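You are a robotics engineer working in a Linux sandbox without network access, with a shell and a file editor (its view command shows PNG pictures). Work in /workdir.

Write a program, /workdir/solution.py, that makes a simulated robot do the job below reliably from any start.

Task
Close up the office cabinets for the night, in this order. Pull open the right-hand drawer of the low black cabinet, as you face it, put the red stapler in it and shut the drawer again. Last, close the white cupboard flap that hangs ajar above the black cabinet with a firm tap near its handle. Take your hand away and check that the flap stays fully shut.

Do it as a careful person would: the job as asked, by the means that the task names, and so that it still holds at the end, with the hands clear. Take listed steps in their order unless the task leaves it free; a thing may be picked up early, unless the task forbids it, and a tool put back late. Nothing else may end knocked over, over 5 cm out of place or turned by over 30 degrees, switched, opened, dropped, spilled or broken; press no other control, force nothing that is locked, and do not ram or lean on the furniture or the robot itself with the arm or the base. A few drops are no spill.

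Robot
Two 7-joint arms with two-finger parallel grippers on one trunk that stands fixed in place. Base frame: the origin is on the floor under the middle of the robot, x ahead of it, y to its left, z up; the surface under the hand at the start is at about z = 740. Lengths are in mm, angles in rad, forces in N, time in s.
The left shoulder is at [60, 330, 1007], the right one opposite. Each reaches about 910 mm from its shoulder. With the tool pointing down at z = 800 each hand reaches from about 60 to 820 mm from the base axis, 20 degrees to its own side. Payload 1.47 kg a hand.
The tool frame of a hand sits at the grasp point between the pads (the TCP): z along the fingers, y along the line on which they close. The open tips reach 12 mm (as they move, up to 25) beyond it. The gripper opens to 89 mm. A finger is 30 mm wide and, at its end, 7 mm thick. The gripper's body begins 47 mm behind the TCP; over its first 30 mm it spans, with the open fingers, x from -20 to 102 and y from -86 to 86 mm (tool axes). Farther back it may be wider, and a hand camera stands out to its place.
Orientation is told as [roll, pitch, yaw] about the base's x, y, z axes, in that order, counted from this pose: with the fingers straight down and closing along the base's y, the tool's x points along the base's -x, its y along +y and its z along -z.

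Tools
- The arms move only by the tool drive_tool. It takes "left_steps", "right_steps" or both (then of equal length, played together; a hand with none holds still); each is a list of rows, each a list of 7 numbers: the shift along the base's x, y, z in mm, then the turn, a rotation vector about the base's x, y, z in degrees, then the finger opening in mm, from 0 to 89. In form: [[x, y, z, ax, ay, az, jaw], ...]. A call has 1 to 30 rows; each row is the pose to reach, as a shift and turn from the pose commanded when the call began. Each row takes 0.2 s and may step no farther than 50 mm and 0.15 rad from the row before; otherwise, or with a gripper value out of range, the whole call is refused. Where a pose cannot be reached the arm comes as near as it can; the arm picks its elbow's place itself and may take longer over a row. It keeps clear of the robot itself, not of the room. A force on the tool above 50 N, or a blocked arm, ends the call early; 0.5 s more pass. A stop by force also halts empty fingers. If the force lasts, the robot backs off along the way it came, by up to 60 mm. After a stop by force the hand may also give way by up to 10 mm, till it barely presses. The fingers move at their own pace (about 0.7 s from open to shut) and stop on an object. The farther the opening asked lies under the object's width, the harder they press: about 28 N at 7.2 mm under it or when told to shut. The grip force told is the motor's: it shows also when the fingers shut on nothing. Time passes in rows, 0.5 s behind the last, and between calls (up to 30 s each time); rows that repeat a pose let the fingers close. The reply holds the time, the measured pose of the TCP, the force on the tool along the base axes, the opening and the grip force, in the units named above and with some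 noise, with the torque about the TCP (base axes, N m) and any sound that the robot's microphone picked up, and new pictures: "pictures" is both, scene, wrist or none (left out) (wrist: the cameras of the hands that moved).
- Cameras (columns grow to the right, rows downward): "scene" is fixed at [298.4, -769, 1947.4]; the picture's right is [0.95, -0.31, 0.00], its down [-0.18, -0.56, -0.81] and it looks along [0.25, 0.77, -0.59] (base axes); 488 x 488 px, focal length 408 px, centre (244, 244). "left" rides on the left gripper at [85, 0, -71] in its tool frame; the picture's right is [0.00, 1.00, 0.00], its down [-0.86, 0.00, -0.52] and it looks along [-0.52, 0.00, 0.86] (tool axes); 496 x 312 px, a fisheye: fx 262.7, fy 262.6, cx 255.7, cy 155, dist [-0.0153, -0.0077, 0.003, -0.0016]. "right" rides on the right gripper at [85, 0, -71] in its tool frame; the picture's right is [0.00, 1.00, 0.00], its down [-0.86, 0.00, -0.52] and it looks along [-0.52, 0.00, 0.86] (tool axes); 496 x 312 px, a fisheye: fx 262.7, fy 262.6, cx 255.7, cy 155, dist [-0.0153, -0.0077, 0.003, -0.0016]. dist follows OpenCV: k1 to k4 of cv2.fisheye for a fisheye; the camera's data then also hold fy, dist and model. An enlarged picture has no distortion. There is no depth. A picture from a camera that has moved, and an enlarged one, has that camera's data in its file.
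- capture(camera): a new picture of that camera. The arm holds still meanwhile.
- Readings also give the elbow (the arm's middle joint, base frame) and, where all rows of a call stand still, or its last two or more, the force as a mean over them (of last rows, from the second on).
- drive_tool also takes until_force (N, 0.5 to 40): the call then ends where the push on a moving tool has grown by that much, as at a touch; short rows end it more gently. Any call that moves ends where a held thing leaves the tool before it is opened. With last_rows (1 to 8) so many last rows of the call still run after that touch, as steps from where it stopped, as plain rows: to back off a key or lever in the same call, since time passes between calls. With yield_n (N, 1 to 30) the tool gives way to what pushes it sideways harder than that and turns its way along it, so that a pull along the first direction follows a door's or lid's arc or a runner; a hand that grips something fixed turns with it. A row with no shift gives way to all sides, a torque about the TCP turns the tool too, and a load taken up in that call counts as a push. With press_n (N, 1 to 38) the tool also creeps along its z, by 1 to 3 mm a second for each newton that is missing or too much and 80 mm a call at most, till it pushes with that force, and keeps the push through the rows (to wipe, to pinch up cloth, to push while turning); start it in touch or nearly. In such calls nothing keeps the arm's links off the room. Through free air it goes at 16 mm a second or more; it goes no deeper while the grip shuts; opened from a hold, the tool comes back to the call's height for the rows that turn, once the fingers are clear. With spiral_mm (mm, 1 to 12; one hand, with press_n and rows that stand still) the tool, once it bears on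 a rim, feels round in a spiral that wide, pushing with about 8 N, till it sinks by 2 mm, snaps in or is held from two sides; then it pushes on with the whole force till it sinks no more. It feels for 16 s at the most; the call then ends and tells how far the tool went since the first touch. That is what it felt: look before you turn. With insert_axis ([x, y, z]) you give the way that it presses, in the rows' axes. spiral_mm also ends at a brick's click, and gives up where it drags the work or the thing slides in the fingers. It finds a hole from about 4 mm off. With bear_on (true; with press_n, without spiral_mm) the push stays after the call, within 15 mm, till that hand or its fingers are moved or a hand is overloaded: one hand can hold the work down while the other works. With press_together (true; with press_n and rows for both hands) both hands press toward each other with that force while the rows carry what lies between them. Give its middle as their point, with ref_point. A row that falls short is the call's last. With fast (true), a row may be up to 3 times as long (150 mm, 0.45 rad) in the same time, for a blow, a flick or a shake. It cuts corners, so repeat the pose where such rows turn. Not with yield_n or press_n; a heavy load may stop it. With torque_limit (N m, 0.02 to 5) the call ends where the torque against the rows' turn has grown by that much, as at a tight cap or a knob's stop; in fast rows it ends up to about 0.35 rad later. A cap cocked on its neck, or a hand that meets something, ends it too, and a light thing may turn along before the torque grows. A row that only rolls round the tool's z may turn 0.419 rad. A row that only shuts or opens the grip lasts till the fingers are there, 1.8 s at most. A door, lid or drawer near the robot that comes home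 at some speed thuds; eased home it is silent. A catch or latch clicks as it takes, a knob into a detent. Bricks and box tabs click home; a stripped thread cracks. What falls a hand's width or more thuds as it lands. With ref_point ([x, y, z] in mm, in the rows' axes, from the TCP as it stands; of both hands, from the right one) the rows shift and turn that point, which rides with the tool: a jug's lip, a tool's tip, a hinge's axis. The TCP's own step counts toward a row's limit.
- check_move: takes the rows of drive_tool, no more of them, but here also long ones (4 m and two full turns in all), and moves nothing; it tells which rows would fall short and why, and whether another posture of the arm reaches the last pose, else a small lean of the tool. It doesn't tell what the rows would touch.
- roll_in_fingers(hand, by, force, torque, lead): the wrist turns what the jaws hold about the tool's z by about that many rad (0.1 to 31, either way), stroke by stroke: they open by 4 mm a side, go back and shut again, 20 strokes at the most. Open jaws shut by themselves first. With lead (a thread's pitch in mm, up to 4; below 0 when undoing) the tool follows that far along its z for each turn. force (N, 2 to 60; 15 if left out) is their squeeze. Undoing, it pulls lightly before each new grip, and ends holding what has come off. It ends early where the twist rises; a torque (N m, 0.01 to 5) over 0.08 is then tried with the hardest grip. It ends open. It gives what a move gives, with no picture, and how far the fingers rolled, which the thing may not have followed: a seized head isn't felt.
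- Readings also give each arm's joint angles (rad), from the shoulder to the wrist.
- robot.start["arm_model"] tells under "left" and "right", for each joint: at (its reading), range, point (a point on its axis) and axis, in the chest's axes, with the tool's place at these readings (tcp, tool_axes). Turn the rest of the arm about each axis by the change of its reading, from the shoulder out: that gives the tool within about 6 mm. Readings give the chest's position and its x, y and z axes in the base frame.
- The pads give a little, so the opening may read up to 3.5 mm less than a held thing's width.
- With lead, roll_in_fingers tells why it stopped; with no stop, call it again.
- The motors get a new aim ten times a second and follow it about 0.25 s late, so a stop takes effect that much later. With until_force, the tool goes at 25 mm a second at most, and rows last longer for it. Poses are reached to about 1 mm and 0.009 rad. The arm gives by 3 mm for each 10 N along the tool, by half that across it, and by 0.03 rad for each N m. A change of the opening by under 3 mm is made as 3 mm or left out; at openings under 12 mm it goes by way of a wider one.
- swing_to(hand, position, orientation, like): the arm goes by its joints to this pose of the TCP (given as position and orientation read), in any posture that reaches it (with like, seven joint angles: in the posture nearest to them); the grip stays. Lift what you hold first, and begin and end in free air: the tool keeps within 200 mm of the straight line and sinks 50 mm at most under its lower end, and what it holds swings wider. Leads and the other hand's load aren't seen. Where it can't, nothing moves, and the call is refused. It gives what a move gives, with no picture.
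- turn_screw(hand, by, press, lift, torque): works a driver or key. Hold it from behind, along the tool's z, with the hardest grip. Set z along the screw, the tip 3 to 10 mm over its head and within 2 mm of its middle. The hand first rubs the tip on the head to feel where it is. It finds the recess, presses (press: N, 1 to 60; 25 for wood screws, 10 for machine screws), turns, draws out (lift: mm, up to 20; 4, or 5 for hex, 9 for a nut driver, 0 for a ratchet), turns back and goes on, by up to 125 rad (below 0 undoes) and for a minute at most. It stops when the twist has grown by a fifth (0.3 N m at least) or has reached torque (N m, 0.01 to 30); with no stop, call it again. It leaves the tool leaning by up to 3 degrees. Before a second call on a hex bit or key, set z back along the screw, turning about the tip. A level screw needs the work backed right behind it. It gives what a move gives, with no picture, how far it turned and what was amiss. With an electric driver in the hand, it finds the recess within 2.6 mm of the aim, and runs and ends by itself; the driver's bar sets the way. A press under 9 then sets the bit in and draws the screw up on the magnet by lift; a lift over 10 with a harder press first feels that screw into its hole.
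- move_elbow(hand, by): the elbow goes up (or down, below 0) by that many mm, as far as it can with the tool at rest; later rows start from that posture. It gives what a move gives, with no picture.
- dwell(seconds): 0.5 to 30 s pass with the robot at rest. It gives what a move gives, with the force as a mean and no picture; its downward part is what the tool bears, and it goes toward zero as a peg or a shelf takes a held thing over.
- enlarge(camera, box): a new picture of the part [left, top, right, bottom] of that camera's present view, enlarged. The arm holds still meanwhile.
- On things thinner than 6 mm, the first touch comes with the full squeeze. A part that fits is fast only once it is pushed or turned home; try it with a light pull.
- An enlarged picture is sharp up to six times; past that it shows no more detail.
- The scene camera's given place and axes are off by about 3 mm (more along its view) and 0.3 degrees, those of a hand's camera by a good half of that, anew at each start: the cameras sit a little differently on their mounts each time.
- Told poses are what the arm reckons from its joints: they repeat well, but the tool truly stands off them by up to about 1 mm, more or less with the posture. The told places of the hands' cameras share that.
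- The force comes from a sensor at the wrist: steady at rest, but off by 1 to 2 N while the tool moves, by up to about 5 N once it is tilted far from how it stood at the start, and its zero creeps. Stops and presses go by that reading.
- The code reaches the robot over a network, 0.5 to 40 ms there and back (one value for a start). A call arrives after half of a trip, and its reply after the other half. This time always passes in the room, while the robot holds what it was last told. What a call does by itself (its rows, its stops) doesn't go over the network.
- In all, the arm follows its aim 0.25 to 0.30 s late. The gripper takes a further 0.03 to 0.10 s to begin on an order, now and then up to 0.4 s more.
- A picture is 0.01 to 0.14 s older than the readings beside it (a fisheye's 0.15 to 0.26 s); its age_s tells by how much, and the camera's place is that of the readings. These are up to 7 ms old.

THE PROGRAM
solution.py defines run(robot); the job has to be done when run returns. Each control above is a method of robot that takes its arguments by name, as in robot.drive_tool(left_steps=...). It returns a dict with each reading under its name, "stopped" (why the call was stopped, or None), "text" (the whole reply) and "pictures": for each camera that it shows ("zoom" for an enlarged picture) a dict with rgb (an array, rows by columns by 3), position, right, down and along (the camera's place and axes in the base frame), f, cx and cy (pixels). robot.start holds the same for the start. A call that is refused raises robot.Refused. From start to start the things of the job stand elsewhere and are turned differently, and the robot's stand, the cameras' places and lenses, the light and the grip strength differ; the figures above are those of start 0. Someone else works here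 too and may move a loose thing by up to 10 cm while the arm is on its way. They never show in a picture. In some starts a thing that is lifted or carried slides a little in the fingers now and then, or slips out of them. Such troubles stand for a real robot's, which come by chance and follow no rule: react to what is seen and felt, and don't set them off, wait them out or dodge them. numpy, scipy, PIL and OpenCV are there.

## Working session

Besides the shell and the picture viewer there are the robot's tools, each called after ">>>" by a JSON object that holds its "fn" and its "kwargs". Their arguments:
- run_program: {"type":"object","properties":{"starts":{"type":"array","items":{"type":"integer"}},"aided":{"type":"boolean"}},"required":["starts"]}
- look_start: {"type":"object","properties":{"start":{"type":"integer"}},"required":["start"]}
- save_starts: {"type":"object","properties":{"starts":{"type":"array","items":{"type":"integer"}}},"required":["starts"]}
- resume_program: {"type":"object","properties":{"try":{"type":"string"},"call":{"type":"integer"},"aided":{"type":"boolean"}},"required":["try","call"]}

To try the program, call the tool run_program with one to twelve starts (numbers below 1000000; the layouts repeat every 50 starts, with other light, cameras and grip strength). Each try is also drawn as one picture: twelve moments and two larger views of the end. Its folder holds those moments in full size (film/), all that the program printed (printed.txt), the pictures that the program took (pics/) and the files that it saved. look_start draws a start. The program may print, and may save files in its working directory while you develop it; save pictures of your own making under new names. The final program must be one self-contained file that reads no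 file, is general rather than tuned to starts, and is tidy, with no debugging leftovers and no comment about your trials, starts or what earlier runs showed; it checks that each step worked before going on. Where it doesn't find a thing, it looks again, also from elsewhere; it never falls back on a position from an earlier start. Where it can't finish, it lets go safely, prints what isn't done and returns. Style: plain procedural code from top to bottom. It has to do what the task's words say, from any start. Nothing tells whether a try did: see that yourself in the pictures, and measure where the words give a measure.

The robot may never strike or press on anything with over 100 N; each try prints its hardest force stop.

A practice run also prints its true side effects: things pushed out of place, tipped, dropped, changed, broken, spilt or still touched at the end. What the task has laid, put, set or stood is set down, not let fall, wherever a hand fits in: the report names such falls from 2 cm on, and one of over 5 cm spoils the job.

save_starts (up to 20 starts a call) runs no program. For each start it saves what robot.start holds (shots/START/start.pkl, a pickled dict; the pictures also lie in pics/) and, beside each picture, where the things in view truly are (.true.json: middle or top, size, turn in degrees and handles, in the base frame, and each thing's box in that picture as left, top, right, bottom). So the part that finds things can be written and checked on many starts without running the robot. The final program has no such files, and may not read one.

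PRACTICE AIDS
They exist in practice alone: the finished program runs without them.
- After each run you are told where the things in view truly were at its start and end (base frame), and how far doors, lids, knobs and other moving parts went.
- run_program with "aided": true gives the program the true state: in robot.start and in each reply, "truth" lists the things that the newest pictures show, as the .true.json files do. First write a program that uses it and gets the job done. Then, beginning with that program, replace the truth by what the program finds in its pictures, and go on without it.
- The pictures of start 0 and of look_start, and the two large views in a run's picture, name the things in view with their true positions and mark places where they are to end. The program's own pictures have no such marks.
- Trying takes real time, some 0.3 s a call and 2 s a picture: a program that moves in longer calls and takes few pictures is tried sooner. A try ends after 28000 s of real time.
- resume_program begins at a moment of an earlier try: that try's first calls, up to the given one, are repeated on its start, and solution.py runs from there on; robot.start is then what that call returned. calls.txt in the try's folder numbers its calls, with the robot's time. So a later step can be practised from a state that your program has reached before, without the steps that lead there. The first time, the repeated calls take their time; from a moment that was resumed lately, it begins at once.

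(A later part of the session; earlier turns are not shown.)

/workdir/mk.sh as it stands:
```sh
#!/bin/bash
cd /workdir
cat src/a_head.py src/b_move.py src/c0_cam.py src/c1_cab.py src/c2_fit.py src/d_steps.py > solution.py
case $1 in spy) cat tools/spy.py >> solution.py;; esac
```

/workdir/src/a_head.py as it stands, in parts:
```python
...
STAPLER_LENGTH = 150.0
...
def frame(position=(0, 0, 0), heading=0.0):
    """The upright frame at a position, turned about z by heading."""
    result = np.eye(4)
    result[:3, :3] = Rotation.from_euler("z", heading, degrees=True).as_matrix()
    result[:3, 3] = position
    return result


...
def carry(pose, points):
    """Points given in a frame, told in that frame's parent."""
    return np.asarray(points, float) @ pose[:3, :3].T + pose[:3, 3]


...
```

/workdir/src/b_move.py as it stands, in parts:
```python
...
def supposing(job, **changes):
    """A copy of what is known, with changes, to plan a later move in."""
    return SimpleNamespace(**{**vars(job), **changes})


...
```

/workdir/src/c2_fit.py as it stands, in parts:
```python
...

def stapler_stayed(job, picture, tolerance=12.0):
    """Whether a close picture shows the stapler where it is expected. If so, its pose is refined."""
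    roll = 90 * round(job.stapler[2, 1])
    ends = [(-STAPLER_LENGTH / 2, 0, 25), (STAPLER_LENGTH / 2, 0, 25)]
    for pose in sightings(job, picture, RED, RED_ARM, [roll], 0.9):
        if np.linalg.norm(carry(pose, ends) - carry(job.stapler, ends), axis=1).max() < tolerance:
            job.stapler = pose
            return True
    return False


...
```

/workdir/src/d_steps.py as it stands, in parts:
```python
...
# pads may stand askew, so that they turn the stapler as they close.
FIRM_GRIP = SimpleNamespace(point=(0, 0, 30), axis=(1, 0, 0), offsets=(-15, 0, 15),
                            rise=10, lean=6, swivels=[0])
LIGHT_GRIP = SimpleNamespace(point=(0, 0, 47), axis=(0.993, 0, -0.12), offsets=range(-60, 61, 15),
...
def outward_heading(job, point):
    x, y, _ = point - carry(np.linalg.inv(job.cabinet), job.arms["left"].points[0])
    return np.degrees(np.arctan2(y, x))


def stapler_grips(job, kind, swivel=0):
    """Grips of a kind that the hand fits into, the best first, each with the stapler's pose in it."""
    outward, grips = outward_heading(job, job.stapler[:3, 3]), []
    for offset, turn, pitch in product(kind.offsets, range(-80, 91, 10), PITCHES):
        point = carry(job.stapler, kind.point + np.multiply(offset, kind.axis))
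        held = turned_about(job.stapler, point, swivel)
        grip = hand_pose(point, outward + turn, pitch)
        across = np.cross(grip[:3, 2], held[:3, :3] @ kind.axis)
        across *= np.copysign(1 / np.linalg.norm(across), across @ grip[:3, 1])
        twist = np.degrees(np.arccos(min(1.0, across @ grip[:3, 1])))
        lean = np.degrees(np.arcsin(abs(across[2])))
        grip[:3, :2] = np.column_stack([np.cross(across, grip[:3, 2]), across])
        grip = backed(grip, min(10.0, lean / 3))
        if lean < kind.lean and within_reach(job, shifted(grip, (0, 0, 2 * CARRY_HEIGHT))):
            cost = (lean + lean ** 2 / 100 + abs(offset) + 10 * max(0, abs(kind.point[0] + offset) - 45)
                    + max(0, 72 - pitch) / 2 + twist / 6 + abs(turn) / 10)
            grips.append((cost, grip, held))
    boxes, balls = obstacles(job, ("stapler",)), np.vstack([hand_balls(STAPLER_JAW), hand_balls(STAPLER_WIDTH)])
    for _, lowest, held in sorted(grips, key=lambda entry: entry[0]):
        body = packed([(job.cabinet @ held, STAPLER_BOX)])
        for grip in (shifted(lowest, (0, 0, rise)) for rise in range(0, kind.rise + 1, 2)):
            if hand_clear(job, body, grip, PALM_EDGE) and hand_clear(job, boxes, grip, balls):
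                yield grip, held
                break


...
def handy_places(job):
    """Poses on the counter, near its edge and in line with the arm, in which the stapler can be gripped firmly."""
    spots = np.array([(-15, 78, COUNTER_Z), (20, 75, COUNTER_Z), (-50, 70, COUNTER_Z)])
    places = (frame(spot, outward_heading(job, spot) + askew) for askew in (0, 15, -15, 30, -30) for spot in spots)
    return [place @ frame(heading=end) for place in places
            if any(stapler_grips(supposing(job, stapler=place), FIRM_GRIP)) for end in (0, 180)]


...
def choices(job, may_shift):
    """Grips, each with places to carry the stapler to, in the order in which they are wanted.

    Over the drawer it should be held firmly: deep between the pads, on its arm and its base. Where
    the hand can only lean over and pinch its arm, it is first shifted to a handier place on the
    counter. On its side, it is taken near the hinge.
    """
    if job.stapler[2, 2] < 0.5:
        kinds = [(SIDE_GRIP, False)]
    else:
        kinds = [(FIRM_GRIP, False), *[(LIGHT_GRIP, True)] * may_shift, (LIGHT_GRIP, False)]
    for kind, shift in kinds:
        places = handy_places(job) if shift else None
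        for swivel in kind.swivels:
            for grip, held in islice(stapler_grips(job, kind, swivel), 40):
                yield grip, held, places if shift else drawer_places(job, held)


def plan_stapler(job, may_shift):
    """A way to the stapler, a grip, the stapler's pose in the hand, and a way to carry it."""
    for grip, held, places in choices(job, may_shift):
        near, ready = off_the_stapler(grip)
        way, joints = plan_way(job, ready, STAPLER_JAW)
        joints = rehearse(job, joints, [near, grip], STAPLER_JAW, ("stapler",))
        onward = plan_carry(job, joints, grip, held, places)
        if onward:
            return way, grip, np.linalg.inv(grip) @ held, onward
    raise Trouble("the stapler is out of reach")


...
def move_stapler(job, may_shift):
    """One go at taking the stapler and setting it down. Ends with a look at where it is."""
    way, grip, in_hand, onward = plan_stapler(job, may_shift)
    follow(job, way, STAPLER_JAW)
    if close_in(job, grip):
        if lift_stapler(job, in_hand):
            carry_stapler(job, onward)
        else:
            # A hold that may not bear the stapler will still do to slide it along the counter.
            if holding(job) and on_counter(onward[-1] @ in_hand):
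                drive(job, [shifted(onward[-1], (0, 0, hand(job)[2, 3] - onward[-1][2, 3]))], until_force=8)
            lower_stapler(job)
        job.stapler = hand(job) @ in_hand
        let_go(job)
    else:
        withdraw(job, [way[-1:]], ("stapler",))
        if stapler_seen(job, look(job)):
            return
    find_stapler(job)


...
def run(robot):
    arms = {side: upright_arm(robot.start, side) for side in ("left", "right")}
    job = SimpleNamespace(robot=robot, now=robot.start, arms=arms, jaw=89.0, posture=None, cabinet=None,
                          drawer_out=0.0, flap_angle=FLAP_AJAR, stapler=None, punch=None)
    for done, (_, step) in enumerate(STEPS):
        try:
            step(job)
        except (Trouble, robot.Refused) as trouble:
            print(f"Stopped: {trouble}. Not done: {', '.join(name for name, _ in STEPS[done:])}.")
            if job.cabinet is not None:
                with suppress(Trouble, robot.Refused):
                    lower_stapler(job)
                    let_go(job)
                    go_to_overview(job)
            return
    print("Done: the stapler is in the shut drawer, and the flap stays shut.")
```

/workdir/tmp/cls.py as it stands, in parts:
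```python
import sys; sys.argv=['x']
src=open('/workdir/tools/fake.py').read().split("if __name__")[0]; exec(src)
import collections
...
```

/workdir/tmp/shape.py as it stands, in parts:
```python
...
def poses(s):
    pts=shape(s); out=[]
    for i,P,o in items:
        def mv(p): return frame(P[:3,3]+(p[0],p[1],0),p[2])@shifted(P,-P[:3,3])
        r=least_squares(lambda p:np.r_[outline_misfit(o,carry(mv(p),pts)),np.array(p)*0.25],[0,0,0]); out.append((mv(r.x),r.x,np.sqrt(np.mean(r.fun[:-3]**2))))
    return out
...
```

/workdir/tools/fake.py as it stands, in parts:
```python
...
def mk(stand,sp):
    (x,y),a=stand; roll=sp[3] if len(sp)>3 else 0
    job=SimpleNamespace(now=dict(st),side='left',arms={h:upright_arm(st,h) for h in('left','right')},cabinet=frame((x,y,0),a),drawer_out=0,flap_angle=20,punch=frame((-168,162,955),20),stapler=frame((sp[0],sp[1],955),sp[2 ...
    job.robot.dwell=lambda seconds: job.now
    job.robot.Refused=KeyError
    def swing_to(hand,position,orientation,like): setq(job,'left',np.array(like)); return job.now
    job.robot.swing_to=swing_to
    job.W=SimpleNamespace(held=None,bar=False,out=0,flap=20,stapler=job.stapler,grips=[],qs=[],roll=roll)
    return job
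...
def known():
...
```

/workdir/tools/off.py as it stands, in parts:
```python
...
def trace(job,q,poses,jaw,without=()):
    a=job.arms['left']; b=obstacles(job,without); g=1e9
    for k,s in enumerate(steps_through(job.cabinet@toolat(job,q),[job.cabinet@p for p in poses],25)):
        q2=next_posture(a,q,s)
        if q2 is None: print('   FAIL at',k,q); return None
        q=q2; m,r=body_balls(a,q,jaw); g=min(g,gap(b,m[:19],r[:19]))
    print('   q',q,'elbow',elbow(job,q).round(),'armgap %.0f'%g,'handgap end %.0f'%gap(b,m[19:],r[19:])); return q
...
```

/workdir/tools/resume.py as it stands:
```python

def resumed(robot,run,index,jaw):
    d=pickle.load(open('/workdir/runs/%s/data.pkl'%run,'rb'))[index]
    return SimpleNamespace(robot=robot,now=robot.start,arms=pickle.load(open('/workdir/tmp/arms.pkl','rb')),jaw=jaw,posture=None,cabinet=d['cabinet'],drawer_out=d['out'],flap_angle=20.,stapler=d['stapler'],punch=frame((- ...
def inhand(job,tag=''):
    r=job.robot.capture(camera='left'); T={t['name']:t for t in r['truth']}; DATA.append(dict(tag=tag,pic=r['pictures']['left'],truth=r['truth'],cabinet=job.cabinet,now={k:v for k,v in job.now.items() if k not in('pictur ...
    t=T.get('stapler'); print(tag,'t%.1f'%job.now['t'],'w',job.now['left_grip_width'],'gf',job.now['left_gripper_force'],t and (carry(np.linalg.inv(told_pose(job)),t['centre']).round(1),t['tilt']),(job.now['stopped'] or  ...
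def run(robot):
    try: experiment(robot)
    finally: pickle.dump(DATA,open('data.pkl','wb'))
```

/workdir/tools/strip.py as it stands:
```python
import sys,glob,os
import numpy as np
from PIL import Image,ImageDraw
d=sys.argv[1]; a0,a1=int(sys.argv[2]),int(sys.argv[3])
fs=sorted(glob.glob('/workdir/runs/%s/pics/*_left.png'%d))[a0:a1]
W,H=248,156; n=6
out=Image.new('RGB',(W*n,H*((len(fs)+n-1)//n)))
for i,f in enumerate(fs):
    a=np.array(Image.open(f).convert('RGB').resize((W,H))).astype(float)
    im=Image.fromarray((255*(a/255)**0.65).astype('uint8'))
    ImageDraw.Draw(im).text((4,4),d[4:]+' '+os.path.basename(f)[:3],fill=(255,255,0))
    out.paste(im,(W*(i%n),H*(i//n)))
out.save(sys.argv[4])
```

```bash
cd /workdir && cp -r src tmp/src_bak5 && (OMP_NUM_THREADS=1 python3 tools/fake.py moved 120 > tmp/moved_before.txt 2>&1); tail -n 12 tmp/moved_before.txt | cut -c1-200; python3 - <<'EOF'
def edit(p,pairs):
    s=open(p).read()
    for a,b in pairs:
        assert s.count(a)==1,a
        s=s.replace(a,b)
    open(p,'w').write(s)
edit('src/c2_fit.py',[('''def stapler_stayed(job, picture, tolerance=12.0):''','''def apart(first, second):
    """How far the stapler's ends lie apart in two poses."""
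    ends = [(-STAPLER_LENGTH / 2, 0, 25), (STAPLER_LENGTH / 2, 0, 25)]
    return np.linalg.norm(carry(first, ends) - carry(second, ends), axis=1).max()


def stapler_stayed(job, picture, tolerance=12.0):'''),
('''    roll = 90 * round(job.stapler[2, 1])
    ends = [(-STAPLER_LENGTH / 2, 0, 25), (STAPLER_LENGTH / 2, 0, 25)]
''','''    roll = 90 * round(job.stapler[2, 1])
'''),
("if np.linalg.norm(carry(pose, ends) - carry(job.stapler, ends), axis=1).max() < tolerance:","if apart(pose, job.stapler) < tolerance:")])
edit('src/d_steps.py',[('''point=(0, 0, 30), axis=(1, 0, 0), offsets=(-15, 0, 15),
                            rise=10,''','''point=(15, 0, 28), axis=(1, 0, 0), offsets=(-15, 0, 15),
                            rise=12,'''),
('''def stapler_grips(job, kind, swivel=0):''','''def failed_twice(job, in_hand):
    """Whether the stapler, held about like this, has failed to come up twice."""
    return sum(apart(in_hand, failed) < 9 for failed in job.failed_holds) >= 2


def stapler_grips(job, kind, swivel=0):'''),
('''                yield grip, held
                break
''','''                if not failed_twice(job, np.linalg.inv(grip) @ held):
                    yield grip, held
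                break
'''),
('''    places = (frame(spot, outward_heading(job, spot) + askew) for askew in (0, 15, -15, 30, -30) for spot in spots)
    return [place @ frame(heading=end) for place in places
            if any(stapler_grips(supposing(job, stapler=place), FIRM_GRIP)) for end in (0, 180)]
''','''    places = (frame(spot, outward_heading(job, spot) + askew + end)
              for askew, spot, end in product((0, 15, -15, 30, -30), spots, (0, 180)))
    return [place for place in places if any(stapler_grips(supposing(job, stapler=place), FIRM_GRIP))]
'''),
('''        else:
            # A hold that may''','''        else:
            job.failed_holds.append(in_hand)
            # A hold that may'''),
("stapler=None, punch=None)","stapler=None, punch=None, failed_holds=[])"),
('''    Over the drawer it should be held firmly: deep between the pads, on its arm and its base. Where
    the hand can only lean over and pinch its arm, it is first shifted to a handier place on the
    counter. On its side, it is taken near the hinge.''','''    Over the drawer it should be held firmly: deep between the pads, on its arm and its base, and a
    little toward the hinge, where it balances. Where the hand can only lean over and pinch its arm,
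    it is first shifted to a handier place on the counter. On its side, it is taken near the hinge.''')])
edit('tools/fake.py',[("posture=None,robot","posture=None,failed_holds=[],robot")])
edit('tools/resume.py',[("posture=None,","posture=None,failed_holds=[],")])
EOF
OMP_NUM_THREADS=1 python3 tools/fake.py known 30 v | cut -c1-150
```

```text
('7B', (86, 140, 110), 'the stapler is out of reach', 3, [])
('7B', (79, 145, 107), 'the stapler is out of reach', 3, [])
('21B', (63, 174, -41), 'the stapler is out of reach', 3, [])
moved 117 of 120 max time 10 grips [ 3 53 64]
(0, (82, 68, 178), 'ok', 1, ['l3 p54 x16 h39 s0'])
(1, (3, 106, 20), 'ok', 1, ['l3 p54 x-1 h39 s0'])
(2, (10, 177, -2), 'ok', 2, ['l18 p54 x-3 h52 s2', 'l0 p62 x15 h32 s0'])
(3, (55, 126, -147), 'ok', 1, ['l3 p43 x31 h31 s0'])
(4, (2, 64, 4), 'ok', 1, ['l2 p72 x15 h31 s0'])
(5, (1, 133, -11), 'ok', 3, ['l4 p72 x15 h31 s0'])
(6, (7, 170, 59), 'ok', 0, ['l5 p54 x14 h39 s0'])
(7, (49, 88, 113), 'ok', 3, ['l44 p43 x2 h54 s5', 'l2 p72 x15 h41 s0'])
(8, (62, 86, -131), 'ok', 0, ['l3 p54 x16 h39 s0'])
(9, (34, 181, 178), 'ok', 3, ['l18 p48 x4 h51 s2', 'l0 p72 x15 h30 s0'])
(10, (48, 126, 136), 'ok', 2, ['l27 p43 x6 h53 s3', 'l0 p62 x15 h32 s0'])
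(11, (51, 120, 52), 'ok', 1, ['l6 p54 x14 h38 s0'])
(12, (60, 114, 111), 'ok', 3, ['l36 p54 x0 h55 s4', 'l3 p72 x15 h37 s0'])
(13, (0, 212, -2), 'ok', 7, ['l25 p62 x13 h53 s3', 'l0 p72 x15 h30 s0'])
(14, (35, 112, -24), 'ok', 3, ['l11 p48 x-2 h50 s1', 'l0 p62 x15 h32 s0'])
(15, (54, 158, -170), 'ok', 2, ['l1 p43 x0 h47 s0', 'l0 p62 x15 h32 s0'])
(16, (47, 69, -173), 'ok', 0, ['l2 p62 x15 h32 s0'])
(17, (13, 75, -15), 'ok', 2, ['l0 p72 x15 h30 s0'])
(18, (2, 183, 25), 'ok', 3, ['l13 p54 x-3 h57 s2', 'l0 p62 x15 h32 s0'])
(19, (47, 132, -63), 'ok', 3, ['l36 p54 x0 h55 s4', 'l0 p72 x15 h30 s0'])
(20, (38, 103, -128), 'ok', 1, ['l1 p62 x15 h32 s0'])
(21, (-1, 116, -26), 'ok', 3, ['l23 p54 x-4 h55 s3', 'l0 p54 x15 h38 s0'])
(22, (32, 139, 44), 'ok', 3, ['l5 p38 x-1 h52 s1', 'l0 p54 x-0 h38 s0'])
(23, (41, 133, 41), 'ok', 0, ['l2 p54 x-0 h39 s0'])
(24, (41, 67, -150), 'ok', 2, ['l0 p85 x15 h28 s0'])
(25, (66, 144, -126), 'ok', 3, ['l10 p33 x18 h55 s1', 'l3 p62 x15 h33 s0'])
(26, (50, 106, -86), 'ok', 2, ['l0 p85 x15 h28 s0'])
(27, (54, 112, -11), 'ok', 3, ['l7 p48 x-2 h49 s1', 'l0 p62 x15 h32 s0'])
(28, (54, 173, 90), 'ok', 3, ['l28 p48 x-5 h54 s3', 'l0 p62 x15 h32 s0'])
(29, (44, 147, 12), 'ok', 2, ['l1 p72 x15 h31 s0'])
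known 30 of 30 max time 7 grips [ 0 15 15]
```

```bash
cd /workdir && export OMP_NUM_THREADS=1; python3 tools/fake.py moved 120 | tail -n 12 | cut -c1-200; python3 tools/fake.py fallen 40 | tail -n 5 | cut -c1-200; cat > tools/fake_fail.py <<'EOF'
import sys; sys.argv=['x']
src=open('/workdir/tools/fake.py').read().split("if __name__")[0]; exec(src)
_lift=lift_stapler
def lift_stapler(job,in_hand):
    r=_lift(job,in_hand)
    x=np.linalg.inv(in_hand)[0,3]; h=np.linalg.inv(in_hand)[2,3]
    return r and not (8<x<22 and h<45)
if __name__=='__main__':
    with Pool() as P: R=P.map(only_stapler,known(),1)
    for r in R: print(r[0],r[2],r[3],r[4])
EOF
python3 tools/fake_fail.py | cut -c1-260
```

```text
('7B', (86, 140, 110), 'the stapler is out of reach', 4, [])
('7B', (79, 145, 107), 'the stapler is out of reach', 4, [])
('21B', (63, 174, -41), 'the stapler is out of reach', 5, [])
moved 117 of 120 max time 14 grips [ 3 57 60]
('7B', (64, 107, 101, 90), 'the stapler is out of reach', 1, [])
('7B', (32, 92, 121, -90), 'the stapler is out of reach', 1, [])
fallen 38 of 40 max time 1 grips [ 2 38]
0 ok 0 ['l3 p54 x16 h39 s0', 'l3 p54 x16 h39 s0', 'l3 p54 x31 h39 s0']
1 ok 0 ['l3 p54 x-1 h39 s0']
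2 ok 3 ['l18 p54 x-3 h52 s2', 'l0 p62 x15 h32 s0', 'l0 p62 x15 h32 s0', 'l0 p54 x15 h38 s0', 'l0 p54 x15 h38 s0', 'l0 p72 x-0 h30 s0']
3 ok 0 ['l3 p43 x31 h31 s0']
4 ok 1 ['l2 p72 x15 h31 s0', 'l2 p72 x15 h31 s0', 'l1 p62 x15 h32 s0', 'l1 p62 x15 h32 s0', 'l2 p54 x15 h39 s0', 'l2 p54 x15 h39 s0', 'l1 p72 x-0 h30 s0']
5 ok 3 ['l1 p72 x15 h30 s0', 'l1 p72 x15 h30 s0', 'l4 p72 x-0 h31 s0']
6 ok 0 ['l5 p54 x14 h39 s0', 'l5 p54 x14 h39 s0', 'l2 p54 x-0 h38 s0']
7 ok 5 ['l44 p43 x2 h54 s5', 'l2 p72 x15 h41 s0', 'l2 p72 x15 h41 s0', 'l2 p62 x0 h48 s0', 'l5 p62 x16 h34 s0', 'l5 p62 x16 h34 s0', 'l0 p62 x0 h32 s0']
8 ok 0 ['l3 p54 x16 h39 s0', 'l3 p54 x16 h39 s0', 'l2 p62 x30 h33 s0']
9 ok 3 ['l18 p48 x4 h51 s2', 'l0 p72 x15 h30 s0', 'l0 p72 x15 h30 s0', 'l3 p72 x15 h39 s0', 'l3 p72 x15 h39 s0', 'l5 p62 x16 h34 s0', 'l5 p62 x16 h34 s0', 'l0 p72 x0 h30 s0']
10 ok 3 ['l27 p43 x6 h53 s3', 'l0 p62 x15 h32 s0', 'l0 p62 x15 h32 s0', 'l0 p54 x15 h38 s0', 'l0 p54 x15 h38 s0', 'l0 p72 x30 h30 s0']
11 ok 0 ['l6 p54 x14 h38 s0', 'l6 p54 x14 h38 s0', 'l1 p54 x-0 h38 s0']
12 ok 3 ['l36 p54 x0 h55 s4', 'l3 p72 x15 h37 s0', 'l3 p72 x15 h37 s0', 'l0 p72 x0 h30 s0']
13 ok 7 ['l28 p62 x-1 h55 s3', 'l0 p72 x15 h30 s0', 'l0 p72 x15 h30 s0', 'l0 p62 x15 h32 s0', 'l0 p62 x15 h32 s0', 'l2 p85 x15 h29 s0', 'l2 p85 x15 h29 s0', 'l0 p54 x15 h38 s0', 'l0 p54 x15 h38 s0', 'l0 p85 x-0 h28 s0']
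14 ok 3 ['l11 p48 x-2 h50 s1', 'l0 p62 x15 h32 s0', 'l0 p62 x15 h32 s0', 'l0 p54 x15 h38 s0', 'l0 p54 x15 h38 s0', 'l0 p62 x-0 h32 s0']
15 ok 3 ['l1 p43 x0 h47 s0', 'l0 p62 x15 h32 s0', 'l0 p62 x15 h32 s0', 'l0 p54 x15 h38 s0', 'l0 p54 x15 h38 s0', 'l0 p72 x30 h30 s0']
16 ok 1 ['l2 p62 x15 h32 s0', 'l2 p62 x15 h32 s0', 'l2 p54 x15 h39 s0', 'l2 p54 x15 h39 s0', 'l2 p62 x30 h32 s0']
17 ok 2 ['l0 p72 x15 h30 s0', 'l0 p72 x15 h30 s0', 'l3 p85 x15 h29 s0', 'l3 p85 x15 h29 s0', 'l0 p62 x15 h32 s0', 'l0 p62 x15 h32 s0', 'l0 p54 x15 h38 s0', 'l0 p54 x15 h38 s0', 'l0 p72 x-0 h30 s0']
18 ok 3 ['l13 p54 x-3 h57 s2', 'l0 p62 x15 h32 s0', 'l0 p62 x15 h32 s0', 'l0 p54 x15 h38 s0', 'l0 p54 x15 h38 s0', 'l0 p72 x-0 h30 s0']
19 ok 3 ['l36 p54 x0 h55 s4', 'l0 p72 x15 h30 s0', 'l0 p72 x15 h30 s0', 'l0 p62 x15 h32 s0', 'l0 p62 x15 h32 s0', 'l0 p72 x-0 h30 s0']
20 ok 1 ['l1 p62 x15 h32 s0', 'l1 p62 x15 h32 s0', 'l1 p54 x15 h38 s0', 'l1 p54 x15 h38 s0', 'l1 p62 x0 h32 s0']
21 ok 3 ['l23 p54 x-4 h55 s3', 'l0 p54 x15 h38 s0', 'l0 p54 x15 h38 s0', 'l0 p62 x-0 h32 s0']
22 ok 2 ['l5 p38 x-1 h52 s1', 'l0 p54 x-0 h38 s0']
23 ok 0 ['l2 p54 x-0 h39 s0']
24 ok 1 ['l0 p85 x15 h28 s0', 'l0 p85 x15 h28 s0', 'l1 p72 x15 h30 s0', 'l1 p72 x15 h30 s0', 'l1 p62 x15 h32 s0', 'l1 p62 x15 h32 s0', 'l2 p54 x15 h38 s0', 'l2 p54 x15 h38 s0', 'l0 p85 x0 h28 s0']
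25 ok 3 ['l10 p33 x18 h55 s1', 'l3 p62 x15 h33 s0', 'l3 p62 x15 h33 s0', 'l4 p54 x16 h39 s0', 'l4 p54 x16 h39 s0', 'l3 p62 x30 h33 s0']
26 ok 2 ['l0 p72 x15 h30 s0', 'l0 p72 x15 h30 s0', 'l1 p85 x15 h28 s0', 'l1 p85 x15 h28 s0', 'l1 p62 x15 h32 s0', 'l1 p62 x15 h32 s0', 'l1 p54 x15 h38 s0', 'l1 p54 x15 h38 s0', 'l0 p85 x30 h28 s0']
27 ok 3 ['l7 p48 x-2 h49 s1', 'l0 p62 x15 h32 s0', 'l0 p62 x15 h32 s0', 'l0 p54 x15 h38 s0', 'l0 p54 x15 h38 s0', 'l0 p72 x-0 h30 s0']
28 ok 3 ['l28 p48 x-5 h54 s3', 'l0 p62 x15 h32 s0', 'l0 p62 x15 h32 s0', 'l0 p54 x15 h38 s0', 'l0 p54 x15 h38 s0', 'l0 p62 x-0 h32 s0']
29 ok 1 ['l1 p72 x15 h31 s0', 'l1 p72 x15 h31 s0', 'l2 p62 x15 h33 s0', 'l2 p62 x15 h33 s0', 'l2 p54 x15 h39 s0', 'l2 p54 x15 h39 s0', 'l1 p72 x-0 h30 s0']
```

```bash
cd /workdir && sed -i 's/raise Trouble("the stapler is out of reach")/raise Trouble("no grip on the stapler is within reach")/' src/d_steps.py && ./mk.sh spy && cat > tools/sum.sh <<'EOF'
#!/bin/bash
for d in /workdir/runs/$1_start*; do echo "== $(basename $d) $(tail -n1 $d/printed.txt | cut -c1-50)"; grep -E "lift_stapler|held thing left|yield_n': 1|TROUBLE|measure_flap" $d/trace.txt | grep -v "measure_flap.* \(18\|19\|20\|21\)\." | sed 's/array//g; s/TRUE stapler//; s/; handle.*//; s/  */ /g' | cut -c1-170; done
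EOF
chmod +x tools/sum.sh
```

```text
(no output)
```

>>> {"fn": "run_program", "kwargs": {"starts": [41,3,103,24,26,62,75,45], "aided": true}}

```text
start 41: the program ran to its end; ended at 145 s after 89 calls; force stops 0; side effects: none; picture: runs/053_start41/film.png
truly, at the start (base frame, mm): right base drawer middle [438.0, 684.0, 841.0], slid to 0.0 (shut 0.0, open 374.0); stapler middle [467.0, 529.0, 971.0], turned 19.0 degrees; right cupboard flap middle [234.0, 638.0, 1580.0], turned to 20.0 degrees (shut 0.0, open 85.0); stapler arm middle [468.0, 529.0, 996.0], turned to -0.0 degrees (shut 0.0, open 9.0); hole punch lever middle [274.0, 630.0, 1013.0], turned to -0.0 degrees (shut 0.0, open 16.0); hole punch middle [270.0, 640.0, 974.0], turned 20.0 degrees; sealed deionised water bottle middle [630.0, 630.0, 1110.0], turned -30.0 degrees
truly, at the end (base frame, mm): right base drawer middle [438.0, 683.0, 841.0], slid to 0.4 (shut 0.0, open 374.0); right cupboard flap middle [234.0, 709.0, 1571.0], turned to 0.0 degrees (shut 0.0, open 85.0)
truly, parts that move: right base drawer slides from 0 (shut) to 374 (open) mm: 0 at the start, 0 to 297.9 on the way, 0.4 at the end; right cupboard flap turns from 0 (shut) to 85 (open) degrees: 20 at the start, 0 to 20 on the way, 0 at the end; stapler arm turns from 0 (shut) to 9 (open) degrees: -0 at the start, -0 to -0 on the way, -0 at the end; hole punch lever turns from 0 (shut) to 16 (open) degrees: -0 at the start, -0 to -0 on the way, -0 at the end; middle base drawer slides from 0 (shut) to 374 (open) mm: 0 at the start, 0 to 0 on the way, 0 at the end; right base door turns from 0 (shut) to 100 (open) degrees: 0 at the start, 0 to 0 on the way, 0 at the end
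Done: the stapler is in the shut drawer, and the flap stays shut.

start 3: the program ran to its end; ended at 121 s after 63 calls; force stops 0; side effects: none; picture: runs/053_start3/film.png
truly, at the start (base frame, mm): right base drawer middle [899.0, 138.0, 841.0], slid to 0.0 (shut 0.0, open 374.0); stapler middle [882.0, 43.0, 971.0], turned 168.0 degrees; right cupboard flap middle [722.0, 250.0, 1580.0], turned to 20.0 degrees (shut 0.0, open 85.0); price list middle [580.0, 339.0, 959.0], turned 39.0 degrees; service log middle [318.0, 601.0, 961.0], turned 45.0 degrees; colour meter middle [477.0, -432.0, 855.0], turned -105.0 degrees
truly, at the end (base frame, mm): right base drawer middle [899.0, 138.0, 841.0], slid to 0.0 (shut 0.0, open 374.0); right cupboard flap middle [773.0, 300.0, 1571.0], turned to 0.0 degrees (shut 0.0, open 85.0)
truly, parts that move: right base drawer slides from 0 (shut) to 374 (open) mm: 0 at the start, 0 to 295.5 on the way, 0 at the end; right cupboard flap turns from 0 (shut) to 85 (open) degrees: 20 at the start, 0 to 20 on the way, 0 at the end; hole punch lever turns from 0 (shut) to 16 (open) degrees: -0 at the start, -0 to -0 on the way, -0 at the end; stapler arm turns from 0 (shut) to 9 (open) degrees: -0 at the start, -0 to -0 on the way, -0 at the end; middle base drawer slides from 0 (shut) to 374 (open) mm: 0 at the start, 0 to 0 on the way, 0 at the end; right base door turns from 0 (shut) to 100 (open) degrees: 0 at the start, 0 to 0 on the way, 0 at the end
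Done: the stapler is in the shut drawer, and the flap stays shut.

start 103: the program ran to its end; ended at 120 s after 65 calls; force stops 1, the hardest at 50 N; side effects: none; picture: runs/053_start103/film.png
truly, at the start (base frame, mm): right base drawer middle [899.0, 138.0, 841.0], slid to 0.0 (shut 0.0, open 374.0); stapler middle [882.0, 43.0, 971.0], turned 168.0 degrees; right cupboard flap middle [722.0, 250.0, 1580.0], turned to 20.0 degrees (shut 0.0, open 85.0); price list middle [580.0, 339.0, 959.0], turned 39.0 degrees; service log middle [318.0, 601.0, 961.0], turned 45.0 degrees; colour meter middle [477.0, -432.0, 855.0], turned -105.0 degrees
truly, at the end (base frame, mm): right base drawer middle [899.0, 138.0, 841.0], slid to -0.0 (shut 0.0, open 374.0); right cupboard flap middle [773.0, 300.0, 1571.0], turned to 0.0 degrees (shut 0.0, open 85.0)
truly, parts that move: right base drawer slides from 0 (shut) to 374 (open) mm: 0 at the start, 0 to 295.9 on the way, -0 at the end; right cupboard flap turns from 0 (shut) to 85 (open) degrees: 20 at the start, -0 to 20 on the way, 0 at the end; hole punch lever turns from 0 (shut) to 16 (open) degrees: -0 at the start, -0 to -0 on the way, -0 at the end; stapler arm turns from 0 (shut) to 9 (open) degrees: -0 at the start, -0 to -0 on the way, -0 at the end; middle base drawer slides from 0 (shut) to 374 (open) mm: 0 at the start, 0 to 0 on the way, 0 at the end; right base door turns from 0 (shut) to 100 (open) degrees: 0 at the start, 0 to 0 on the way, 0 at the end
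Done: the stapler is in the shut drawer, and the flap stays shut.

start 24: the program ran to its end; ended at 121 s after 66 calls; force stops 1, the hardest at 50 N; side effects: none; picture: runs/053_start24/film.png
truly, at the start (base frame, mm): right base drawer middle [438.0, 734.0, 841.0], slid to 0.0 (shut 0.0, open 374.0); stapler middle [479.0, 595.0, 971.0], turned -150.0 degrees; right cupboard flap middle [234.0, 688.0, 1580.0], turned to 20.0 degrees (shut 0.0, open 85.0); stapler arm middle [478.0, 594.0, 996.0], turned to -0.0 degrees (shut 0.0, open 9.0); hole punch lever middle [274.0, 680.0, 1013.0], turned to -0.0 degrees (shut 0.0, open 16.0)
truly, at the end (base frame, mm): right base drawer middle [438.0, 734.0, 841.0], slid to 0.1 (shut 0.0, open 374.0); right cupboard flap middle [234.0, 759.0, 1571.0], turned to 0.0 degrees (shut 0.0, open 85.0)
truly, parts that move: right base drawer slides from 0 (shut) to 374 (open) mm: 0 at the start, 0 to 297.2 on the way, 0.1 at the end; right cupboard flap turns from 0 (shut) to 85 (open) degrees: 20 at the start, -0 to 20 on the way, 0 at the end; stapler arm turns from 0 (shut) to 9 (open) degrees: -0 at the start, -0 to -0 on the way, -0 at the end; hole punch lever turns from 0 (shut) to 16 (open) degrees: -0 at the start, -0 to -0 on the way, -0 at the end; middle base drawer slides from 0 (shut) to 374 (open) mm: 0 at the start, 0 to 0 on the way, 0 at the end; right base door turns from 0 (shut) to 100 (open) degrees: 0 at the start, 0 to 0 on the way, 0 at the end
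Done: the stapler is in the shut drawer, and the flap stays shut.

start 26: the program ran to its end; ended at 123 s after 64 calls; force stops 0; side effects: none; picture: runs/053_start26/film.png
truly, at the start (base frame, mm): right base drawer middle [438.0, 734.0, 841.0], slid to 0.0 (shut 0.0, open 374.0); stapler middle [488.0, 634.0, 971.0], turned -86.0 degrees; right cupboard flap middle [234.0, 688.0, 1580.0], turned to 20.0 degrees (shut 0.0, open 85.0); stapler arm middle [488.0, 633.0, 996.0], turned to -0.0 degrees (shut 0.0, open 9.0); hole punch lever middle [274.0, 680.0, 1013.0], turned to -0.0 degrees (shut 0.0, open 16.0)
truly, at the end (base frame, mm): right base drawer middle [438.0, 734.0, 841.0], slid to -0.0 (shut 0.0, open 374.0); right cupboard flap middle [234.0, 759.0, 1571.0], turned to -0.0 degrees (shut 0.0, open 85.0)
truly, parts that move: right base drawer slides from 0 (shut) to 374 (open) mm: 0 at the start, 0 to 297.8 on the way, -0 at the end; right cupboard flap turns from 0 (shut) to 85 (open) degrees: 20 at the start, -0 to 20 on the way, -0 at the end; stapler arm turns from 0 (shut) to 9 (open) degrees: -0 at the start, -0 to -0 on the way, -0 at the end; hole punch lever turns from 0 (shut) to 16 (open) degrees: -0 at the start, -0 to -0 on the way, -0 at the end; middle base drawer slides from 0 (shut) to 374 (open) mm: 0 at the start, 0 to 0 on the way, 0 at the end; right base door turns from 0 (shut) to 100 (open) degrees: 0 at the start, 0 to 0 on the way, 0 at the end
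Done: the stapler is in the shut drawer, and the flap stays shut.

start 62: the program ran to its end; ended at 163 s after 94 calls; force stops 1, the hardest at 50 N; side effects: none; picture: runs/053_start62/film.png
truly, at the start (base frame, mm): right base drawer middle [864.0, 174.0, 841.0], slid to 0.0 (shut 0.0, open 374.0); stapler middle [841.0, 66.0, 971.0], turned 66.0 degrees; right cupboard flap middle [687.0, 285.0, 1580.0], turned to 20.0 degrees (shut 0.0, open 85.0); price list middle [544.0, 375.0, 959.0], turned 39.0 degrees; colour meter middle [442.0, -397.0, 855.0], turned -105.0 degrees; service log middle [283.0, 636.0, 961.0], turned 45.0 degrees; hole punch lever middle [710.0, 252.0, 1013.0], turned to -0.0 degrees (shut 0.0, open 16.0)
truly, at the end (base frame, mm): right base drawer middle [864.0, 174.0, 841.0], slid to 0.0 (shut 0.0, open 374.0); right cupboard flap middle [737.0, 336.0, 1571.0], turned to 0.0 degrees (shut 0.0, open 85.0); mains cable spool middle [417.0, -785.0, 925.0], turned -135.0 degrees
truly, parts that move: right base drawer slides from 0 (shut) to 374 (open) mm: 0 at the start, 0 to 298 on the way, 0 at the end; right cupboard flap turns from 0 (shut) to 85 (open) degrees: 20 at the start, -0 to 20 on the way, 0 at the end; hole punch lever turns from 0 (shut) to 16 (open) degrees: -0 at the start, -0 to -0 on the way, -0 at the end; stapler arm turns from 0 (shut) to 9 (open) degrees: -0 at the start, -0 to 2.3 on the way, -0 at the end; middle base drawer slides from 0 (shut) to 374 (open) mm: 0 at the start, 0 to 0 on the way, 0 at the end; right base door turns from 0 (shut) to 100 (open) degrees: 0 at the start, 0 to 0 on the way, 0 at the end
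Done: the stapler is in the shut drawer, and the flap stays shut.

start 75: the program ran to its end; ended at 148 s after 87 calls; force stops 0; side effects: none; picture: runs/053_start75/film.png
truly, at the start (base frame, mm): right base drawer middle [899.0, 138.0, 841.0], slid to 0.0 (shut 0.0, open 374.0); stapler middle [902.0, 48.0, 971.0], turned -171.0 degrees; right cupboard flap middle [722.0, 250.0, 1580.0], turned to 20.0 degrees (shut 0.0, open 85.0); price list middle [580.0, 339.0, 959.0], turned 39.0 degrees; service log middle [318.0, 601.0, 961.0], turned 45.0 degrees; colour meter middle [477.0, -432.0, 855.0], turned -105.0 degrees
truly, at the end (base frame, mm): right base drawer middle [899.0, 138.0, 841.0], slid to -0.0 (shut 0.0, open 374.0); right cupboard flap middle [773.0, 300.0, 1571.0], turned to -0.0 degrees (shut 0.0, open 85.0)
truly, parts that move: right base drawer slides from 0 (shut) to 374 (open) mm: 0 at the start, 0 to 295.7 on the way, -0 at the end; right cupboard flap turns from 0 (shut) to 85 (open) degrees: 20 at the start, -0 to 20 on the way, -0 at the end; hole punch lever turns from 0 (shut) to 16 (open) degrees: -0 at the start, -0 to -0 on the way, -0 at the end; stapler arm turns from 0 (shut) to 9 (open) degrees: -0 at the start, -0 to 9 on the way, -0 at the end; middle base drawer slides from 0 (shut) to 374 (open) mm: 0 at the start, 0 to 0 on the way, 0 at the end; right base door turns from 0 (shut) to 100 (open) degrees: 0 at the start, 0 to 0 on the way, 0 at the end
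Done: the stapler is in the shut drawer, and the flap stays shut.

start 45: the program ran to its end; ended at 157 s after 86 calls; force stops 0; side effects: none; picture: runs/053_start45/film.png
truly, at the start (base frame, mm): right base drawer middle [899.0, 138.0, 841.0], slid to 0.0 (shut 0.0, open 374.0); stapler middle [847.0, 17.0, 971.0], turned -56.0 degrees; right cupboard flap middle [722.0, 250.0, 1580.0], turned to 20.0 degrees (shut 0.0, open 85.0); price list middle [580.0, 339.0, 959.0], turned 39.0 degrees; service log middle [318.0, 601.0, 961.0], turned 45.0 degrees; colour meter middle [477.0, -432.0, 855.0], turned -105.0 degrees
truly, at the end (base frame, mm): right base drawer middle [899.0, 138.0, 841.0], slid to 0.0 (shut 0.0, open 374.0); right cupboard flap middle [773.0, 300.0, 1571.0], turned to 0.0 degrees (shut 0.0, open 85.0)
truly, parts that move: right base drawer slides from 0 (shut) to 374 (open) mm: 0 at the start, 0 to 295.6 on the way, 0 at the end; right cupboard flap turns from 0 (shut) to 85 (open) degrees: 20 at the start, 0 to 20 on the way, 0 at the end; stapler arm turns from 0 (shut) to 9 (open) degrees: -0 at the start, -0 to 0.3 on the way, -0 at the end; hole punch lever turns from 0 (shut) to 16 (open) degrees: -0 at the start, -0 to -0 on the way, -0 at the end; middle base drawer slides from 0 (shut) to 374 (open) mm: 0 at the start, 0 to 0 on the way, 0 at the end; right base door turns from 0 (shut) to 100 (open) degrees: 0 at the start, 0 to 0 on the way, 0 at the end
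Done: the stapler is in the shut drawer, and the flap stays shut.
```

```bash
cd /workdir && tools/sum.sh 053
```

```text
== 053_start103 Done: the stapler is in the shut drawer, and the f
lift_stapler #7 True (([213, 18, 301, 311]), ([213, 17, 301, 311]), 35.6, 21.6, 'lean6 pitch48 h41') [ 51. 126. 967.] h-146 r0 tilt 0
measure_flap #11 0.0 [ -3. 191. 812.] h-146 r0 tilt 0
== 053_start24 Done: the stapler is in the shut drawer, and the f
lift_stapler #7 True (([179, 19, 330, 311]), ([179, 19, 330, 311]), 38.1, 27.8, 'lean0 pitch85 h28') [ 41. 67. 967.] h-150 r0 tilt 0
measure_flap #11 0.0 [ -1. 191. 812.] h-150 r0 tilt 0
== 053_start26 Done: the stapler is in the shut drawer, and the f
lift_stapler #7 True (([194, 14, 316, 311]), ([194, 14, 316, 311]), 38.2, 21.9, 'lean1 pitch72 h30') [ 53. 104. 966.] h-87 r0 tilt 0
measure_flap #11 0.0 [ 5. 191. 812.] h-102 r0 tilt 0
== 053_start3 Done: the stapler is in the shut drawer, and the f
lift_stapler #7 True (([207, 11, 300, 311]), ([207, 11, 300, 311]), 35.6, 27.9, 'lean6 pitch48 h42') [ 55. 128. 967.] h-146 r0 tilt 2
measure_flap #11 0.0 [ -2. 189. 812.] h-146 r0 tilt 0
== 053_start41 Done: the stapler is in the shut drawer, and the f
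lift_stapler #15 True (([205, 115, 319, 311]), ([204, 115, 319, 311]), 38.0, 20.1, 'lean1 pitch85 h28') [ 27. 51. 967.] h19 r0 tilt 0
measure_flap #19 0.0 [ 1. 190. 812.] h18 r0 tilt 0
== 053_start45 Done: the stapler is in the shut drawer, and the f
lift_stapler #7 True (([215, 88, 296, 311]), ([216, 88, 295, 311]), 36.5, 24.8, 'lean16 pitch43 h52') [ 48. 81. 968.] h-11 r0 tilt 0
lift_stapler #13 True (([212, 103, 300, 311]), ([212, 104, 300, 311]), 34.8, 24.9, 'lean0 pitch54 h39') [-16. 78. 968.] h25 r0 tilt 0
measure_flap #17 0.0 [ -2. 190. 812.] h25 r0 tilt 0
== 053_start62 Done: the stapler is in the shut drawer, and the f
lift_stapler #7 True (([216, 62, 307, 302]), ([216, 62, 307, 302]), 35.2, 20.3, 'lean36 pitch54 h54') [ 63. 116. 960.] h112 r0 tilt 5
lift_stapler #13 True (([202, 19, 312, 311]), ([202, 19, 312, 311]), 35.2, 21.0, 'lean2 pitch72 h39') [-50. 73. 967.] h177 r0 tilt 1
measure_flap #17 0.5 [ 5. 192. 812.] h177 r0 tilt 0
measure_flap #18 0.0 [ 5. 192. 812.] h177 r0 tilt 0
== 053_start75 Done: the stapler is in the shut drawer, and the f
lift_stapler #7 False (([218, 101, 288, 311]), ([227, 110, 285, 311]), 25.2, 21.0, 'lean25 pitch28 h61') [ 65. 145. 955.] h-121 r0 tilt 26
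lift_stapler #13 True (([265, 186, 305, 311]), ([264, 185, 305, 311]), 43.9, 19.7, 'lean7 pitch38 h32') [ 31. 73. 960.] h-153 r0 tilt 87
measure_flap #17 0.0 [ 14. 178. 811.] h-135 r0 tilt 91
```

```bash
cd /workdir && grep -vE "^   play" runs/053_start41/trace.txt | sed 's/; handle.*//' | sed -n 3,20p | cut -c1-150; echo; sed -n 14,52p runs/053_start75/trace.txt | sed 's/; handle.*//; s/ T \[[^]]*\]//; s/q \[[^]]*\]//; s/  */ /g' | cut -c1-170; grep -h lift_stapler runs/024_start75/trace.txt | cut -c1-200; python3 tools/strip.py 053_start75 3 15 tmp/s.png
```

```text
stapler_seen #2 True [ 27.  51. 955.] h18 r0 TRUE stapler [ 27.  52. 955.] h19 r0 tilt 0
find_stapler #2  ('[ 27.  51. 955.] h18 r0', 'punch', '[-169.  165.  955.] h19 r0') TRUE stapler [ 27.  52. 955.] h19 r0 tilt 0
stapler_stayed #3 True [ 29.  52. 955.] h18 r0 TRUE stapler [ 27.  52. 955.] h19 r0 tilt 0
stapler_stayed #4 True [ 30.  52. 955.] h18 r0 TRUE stapler [ 27.  52. 955.] h19 r0 tilt 0
stapler_stayed #5 False [ 30.  52. 955.] h18 r0 TRUE stapler [ 27.  52. 955.] h19 r0 tilt 0
stapler_seen #6 True [ 29.  52. 955.] h18 r0 TRUE stapler [ 27.  52. 955.] h19 r0 tilt 0
stapler_stayed #7 True [ 30.  52. 955.] h18 r0 TRUE stapler [ 27.  52. 955.] h19 r0 tilt 0
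stapler_stayed #8 True [ 30.  52. 955.] h18 r0 TRUE stapler [ 27.  52. 955.] h19 r0 tilt 0
stapler_stayed #9 False [ 30.  52. 955.] h18 r0 TRUE stapler [ 27.  52. 955.] h19 r0 tilt 0
stapler_seen #10 True [ 29.  52. 955.] h18 r0 TRUE stapler [ 27.  52. 955.] h19 r0 tilt 0
stapler_stayed #11 True [ 29.  52. 955.] h18 r0 TRUE stapler [ 27.  52. 955.] h19 r0 tilt 0
stapler_stayed #12 True [ 30.  52. 955.] h18 r0 TRUE stapler [ 27.  52. 955.] h19 r0 tilt 0
stapler_stayed #13 True [ 30.  51. 955.] h19 r0 TRUE stapler [ 27.  52. 955.] h19 r0 tilt 0
stapler_stayed #14 True [ 30.  51. 955.] h19 r0 TRUE stapler [ 27.  51. 955.] h19 r0 tilt 0
lift_stapler #15 True (array([205, 115, 319, 311]), array([204, 115, 319, 311]), 38.0, 20.1, 'lean1 pitch85 h28') TRUE stapler [ 27.  51. 967.] h19 r0
stapler_seen #16 True [  -2. -109.  812.] h18 r0 TRUE stapler [  -1. -108.  812.] h18 r0 tilt 0
find_stapler #16  ('[  -2. -109.  812.] h18 r0', 'punch', '[-170.  167.  955.] h20 r0') TRUE stapler [  -1. -108.  812.] h18 r0 tilt 0
measure_drawer #17  1.6 TRUE stapler [  1. 190. 812.] h18 r0 tilt 0

 play l t41 n1 [ -90. -99. 1190.] miss 1 F [ 0.1 0.4 -0.4] w 88.8 
stapler_seen #2 True [ 65. 145. 955.] h-127 r0 TRUE stapler [ 65. 143. 955.] h-126 r0 tilt 0
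find_stapler #2 ('[ 65. 145. 955.] h-127 r0', 'punch', '[-169. 166. 955.] h19 r0') TRUE stapler [ 65. 143. 955.] h-126 r0 tilt 0
 play l t46 n7 [ 2. 99. 1074.] miss 1 F [-0.1 0.2 -0.2] w 80.0 
stapler_stayed #3 True [ 64. 144. 955.] h-127 r0 TRUE stapler [ 65. 143. 955.] h-126 r0 tilt 0
 play l t50 n2 [ 26. 116. 1035.] miss 0 F [0.1 0.7 0.1] w 80.0 {'until_force': 4} 
stapler_stayed #4 True [ 63. 144. 955.] h-127 r0 TRUE stapler [ 65. 143. 955.] h-126 r0 tilt 0
 play l t54 n2 [ 58. 140. 1014.] miss 0 F [-0.2 0.5 0.4] w 80.0 {'until_force': 4} 
stapler_stayed #5 True [ 64. 144. 955.] h-126 r0 TRUE stapler [ 65. 143. 955.] h-126 r0 tilt 0
 play l t56 n3 [ 58. 140. 1014.] miss 0 F [-0.4 -0.4 0.1] w 36.0 
stapler_stayed #6 True [ 65. 143. 955.] h-127 r0 TRUE stapler [ 66. 143. 955.] h-126 r0 tilt 2
 play l t58 n1 [ 58. 141. 1026.] miss 1 F [-0.5 1.1 0.7] w 32.4 
lift_stapler #7 False (array([218, 101, 288, 311]), array([227, 110, 285, 311]), 25.2, 21.0, 'lean25 pitch28 h61') TRUE stapler [ 65. 145. 955.] h-121 r0 tilt 26
 play l t64 n2 [ 13. 76. 1026.] miss 4 F [-0.2 0.6 -1.7] w 18.5 {'until_force': 8} 
 play l t65 n20 [ 13. 74. 1025.] miss 198 F [ 0.4 -0.9 0. ] w 18.5 {'until_force': 4} stopped in row 2 (left hand): the force on the tool changed by as much as was asked;
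 play l t67 n3 [ 13. 75. 1024.] miss 1 F [-0.1 0.2 0.3] w 80.0 
 play l t68 n3 [ -53. 49. 1084.] miss 1 F [0.4 0.4 0. ] w 80.0 
 play l t70 n5 [ -90. -100. 1190.] miss 1 F [0.1 0.6 0.5] w 88.8 
 play l t71 n1 [ -90. -100. 1190.] miss 0 F [-0.1 0.4 0.4] w 88.8 
stapler_seen #8 True [ 20. 90. 974.] h29 r90 TRUE stapler [ 27. 73. 954.] h-135 r0 tilt 91
find_stapler #8 ('[ 20. 90. 974.] h29 r90', 'punch', '[-169. 165. 955.] h20 r0') TRUE stapler [ 27. 73. 954.] h-135 r0 tilt 91
 play l t75 n6 [ 13. 63. 1060.] miss 1 F [0.1 0.2 0.4] w 80.0 
stapler_stayed #9 True [ 20. 89. 974.] h31 r90 TRUE stapler [ 27. 73. 954.] h-135 r0 tilt 91
 play l t79 n2 [ 38. 74. 1014.] miss 1 F [-0.2 0.4 0.6] w 80.0 {'until_force': 4} 
stapler_stayed #10 True [ 20. 89. 974.] h31 r90 TRUE stapler [ 27. 73. 954.] h-135 r0 tilt 91
 play l t82 n2 [ 71. 89. 987.] miss 0 F [-0.6 0.8 0.6] w 80.0 {'until_force': 4} 
stapler_stayed #11 True [ 21. 87. 974.] h32 r90 TRUE stapler [ 28. 73. 954.] h-135 r0 tilt 91
 play l t85 n3 [ 70. 89. 990.] miss 3 F [0.3 0.8 3.6] w 44.5 ['heard: thud']
stapler_stayed #12 True [ 19. 88. 974.] h30 r90 TRUE stapler [ 30. 73. 955.] h-153 r0 tilt 88
 play l t87 n1 [ 71. 89. 998.] miss 4 F [ 0.2 0.1 -2.1] w 43.9 
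lift_stapler #13 True (array([265, 186, 305, 311]), array([264, 185, 305, 311]), 43.9, 19.7, 'lean7 pitch38 h32') TRUE stapler [ 31. 73. 960.] h-153 r0 tilt 87
 play l t91 n12 [ 49. -93. 925.] miss 1 F [ 0.4 0.1 -1.9] w 43.6 
 play l t95 n10 [ 49. -93. 848.] miss 21 F [ 0.4 0.4 -1.3] w 43.9 {'until_force': 4} stopped in row 9 (left hand): the force on the tool changed by as much as was asked; 
 play l t97 n3 [ 49. -93. 848.] miss 0 F [0. 0.1 0.5] w 80.0 
 play l t98 n4 [ -0. -133. 921.] miss 0 F [-0.1 0.1 0.2] w 80.0 
 play l t101 n8 [ -90. -100. 1190.] miss 1 F [0. 0.3 0.3] w 88.8 
 play l t103 n1 [ -90. -100. 1190.] miss 1 F [-0.3 0.6 0.4] w 88.8 
stapler_seen #14 True [ 8. -101. 831.] h30 r90 TRUE stapler [ 13. -118. 811.] h-135 r0 tilt 91
find_stapler #14 ('[ 8. -101. 831.] h30 r90', 'punch', '[-169. 165. 955.] h20 r0') TRUE stapler [ 13. -118. 811.] h-135 r0 tilt 91
lift_stapler #7 True (array([218, 102, 288, 311]), array([218, 102, 288, 311]), 36.0, 21.0, 'lean24 pitch28 h58') TRUE stapler [ 65. 145. 966.] h-126 r0 tilt 2; handle [   2. -296.  858.] out 296.2; f
lift_stapler #13 True (array([205,  65, 303, 311]), array([205,  65, 302, 311]), 35.2, 20.7, 'lean3 pitch54 h40') TRUE stapler [ 23.  69. 966.] h-142 r0 tilt 2; handle [   2. -296.  858.] out 296.2; f
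```

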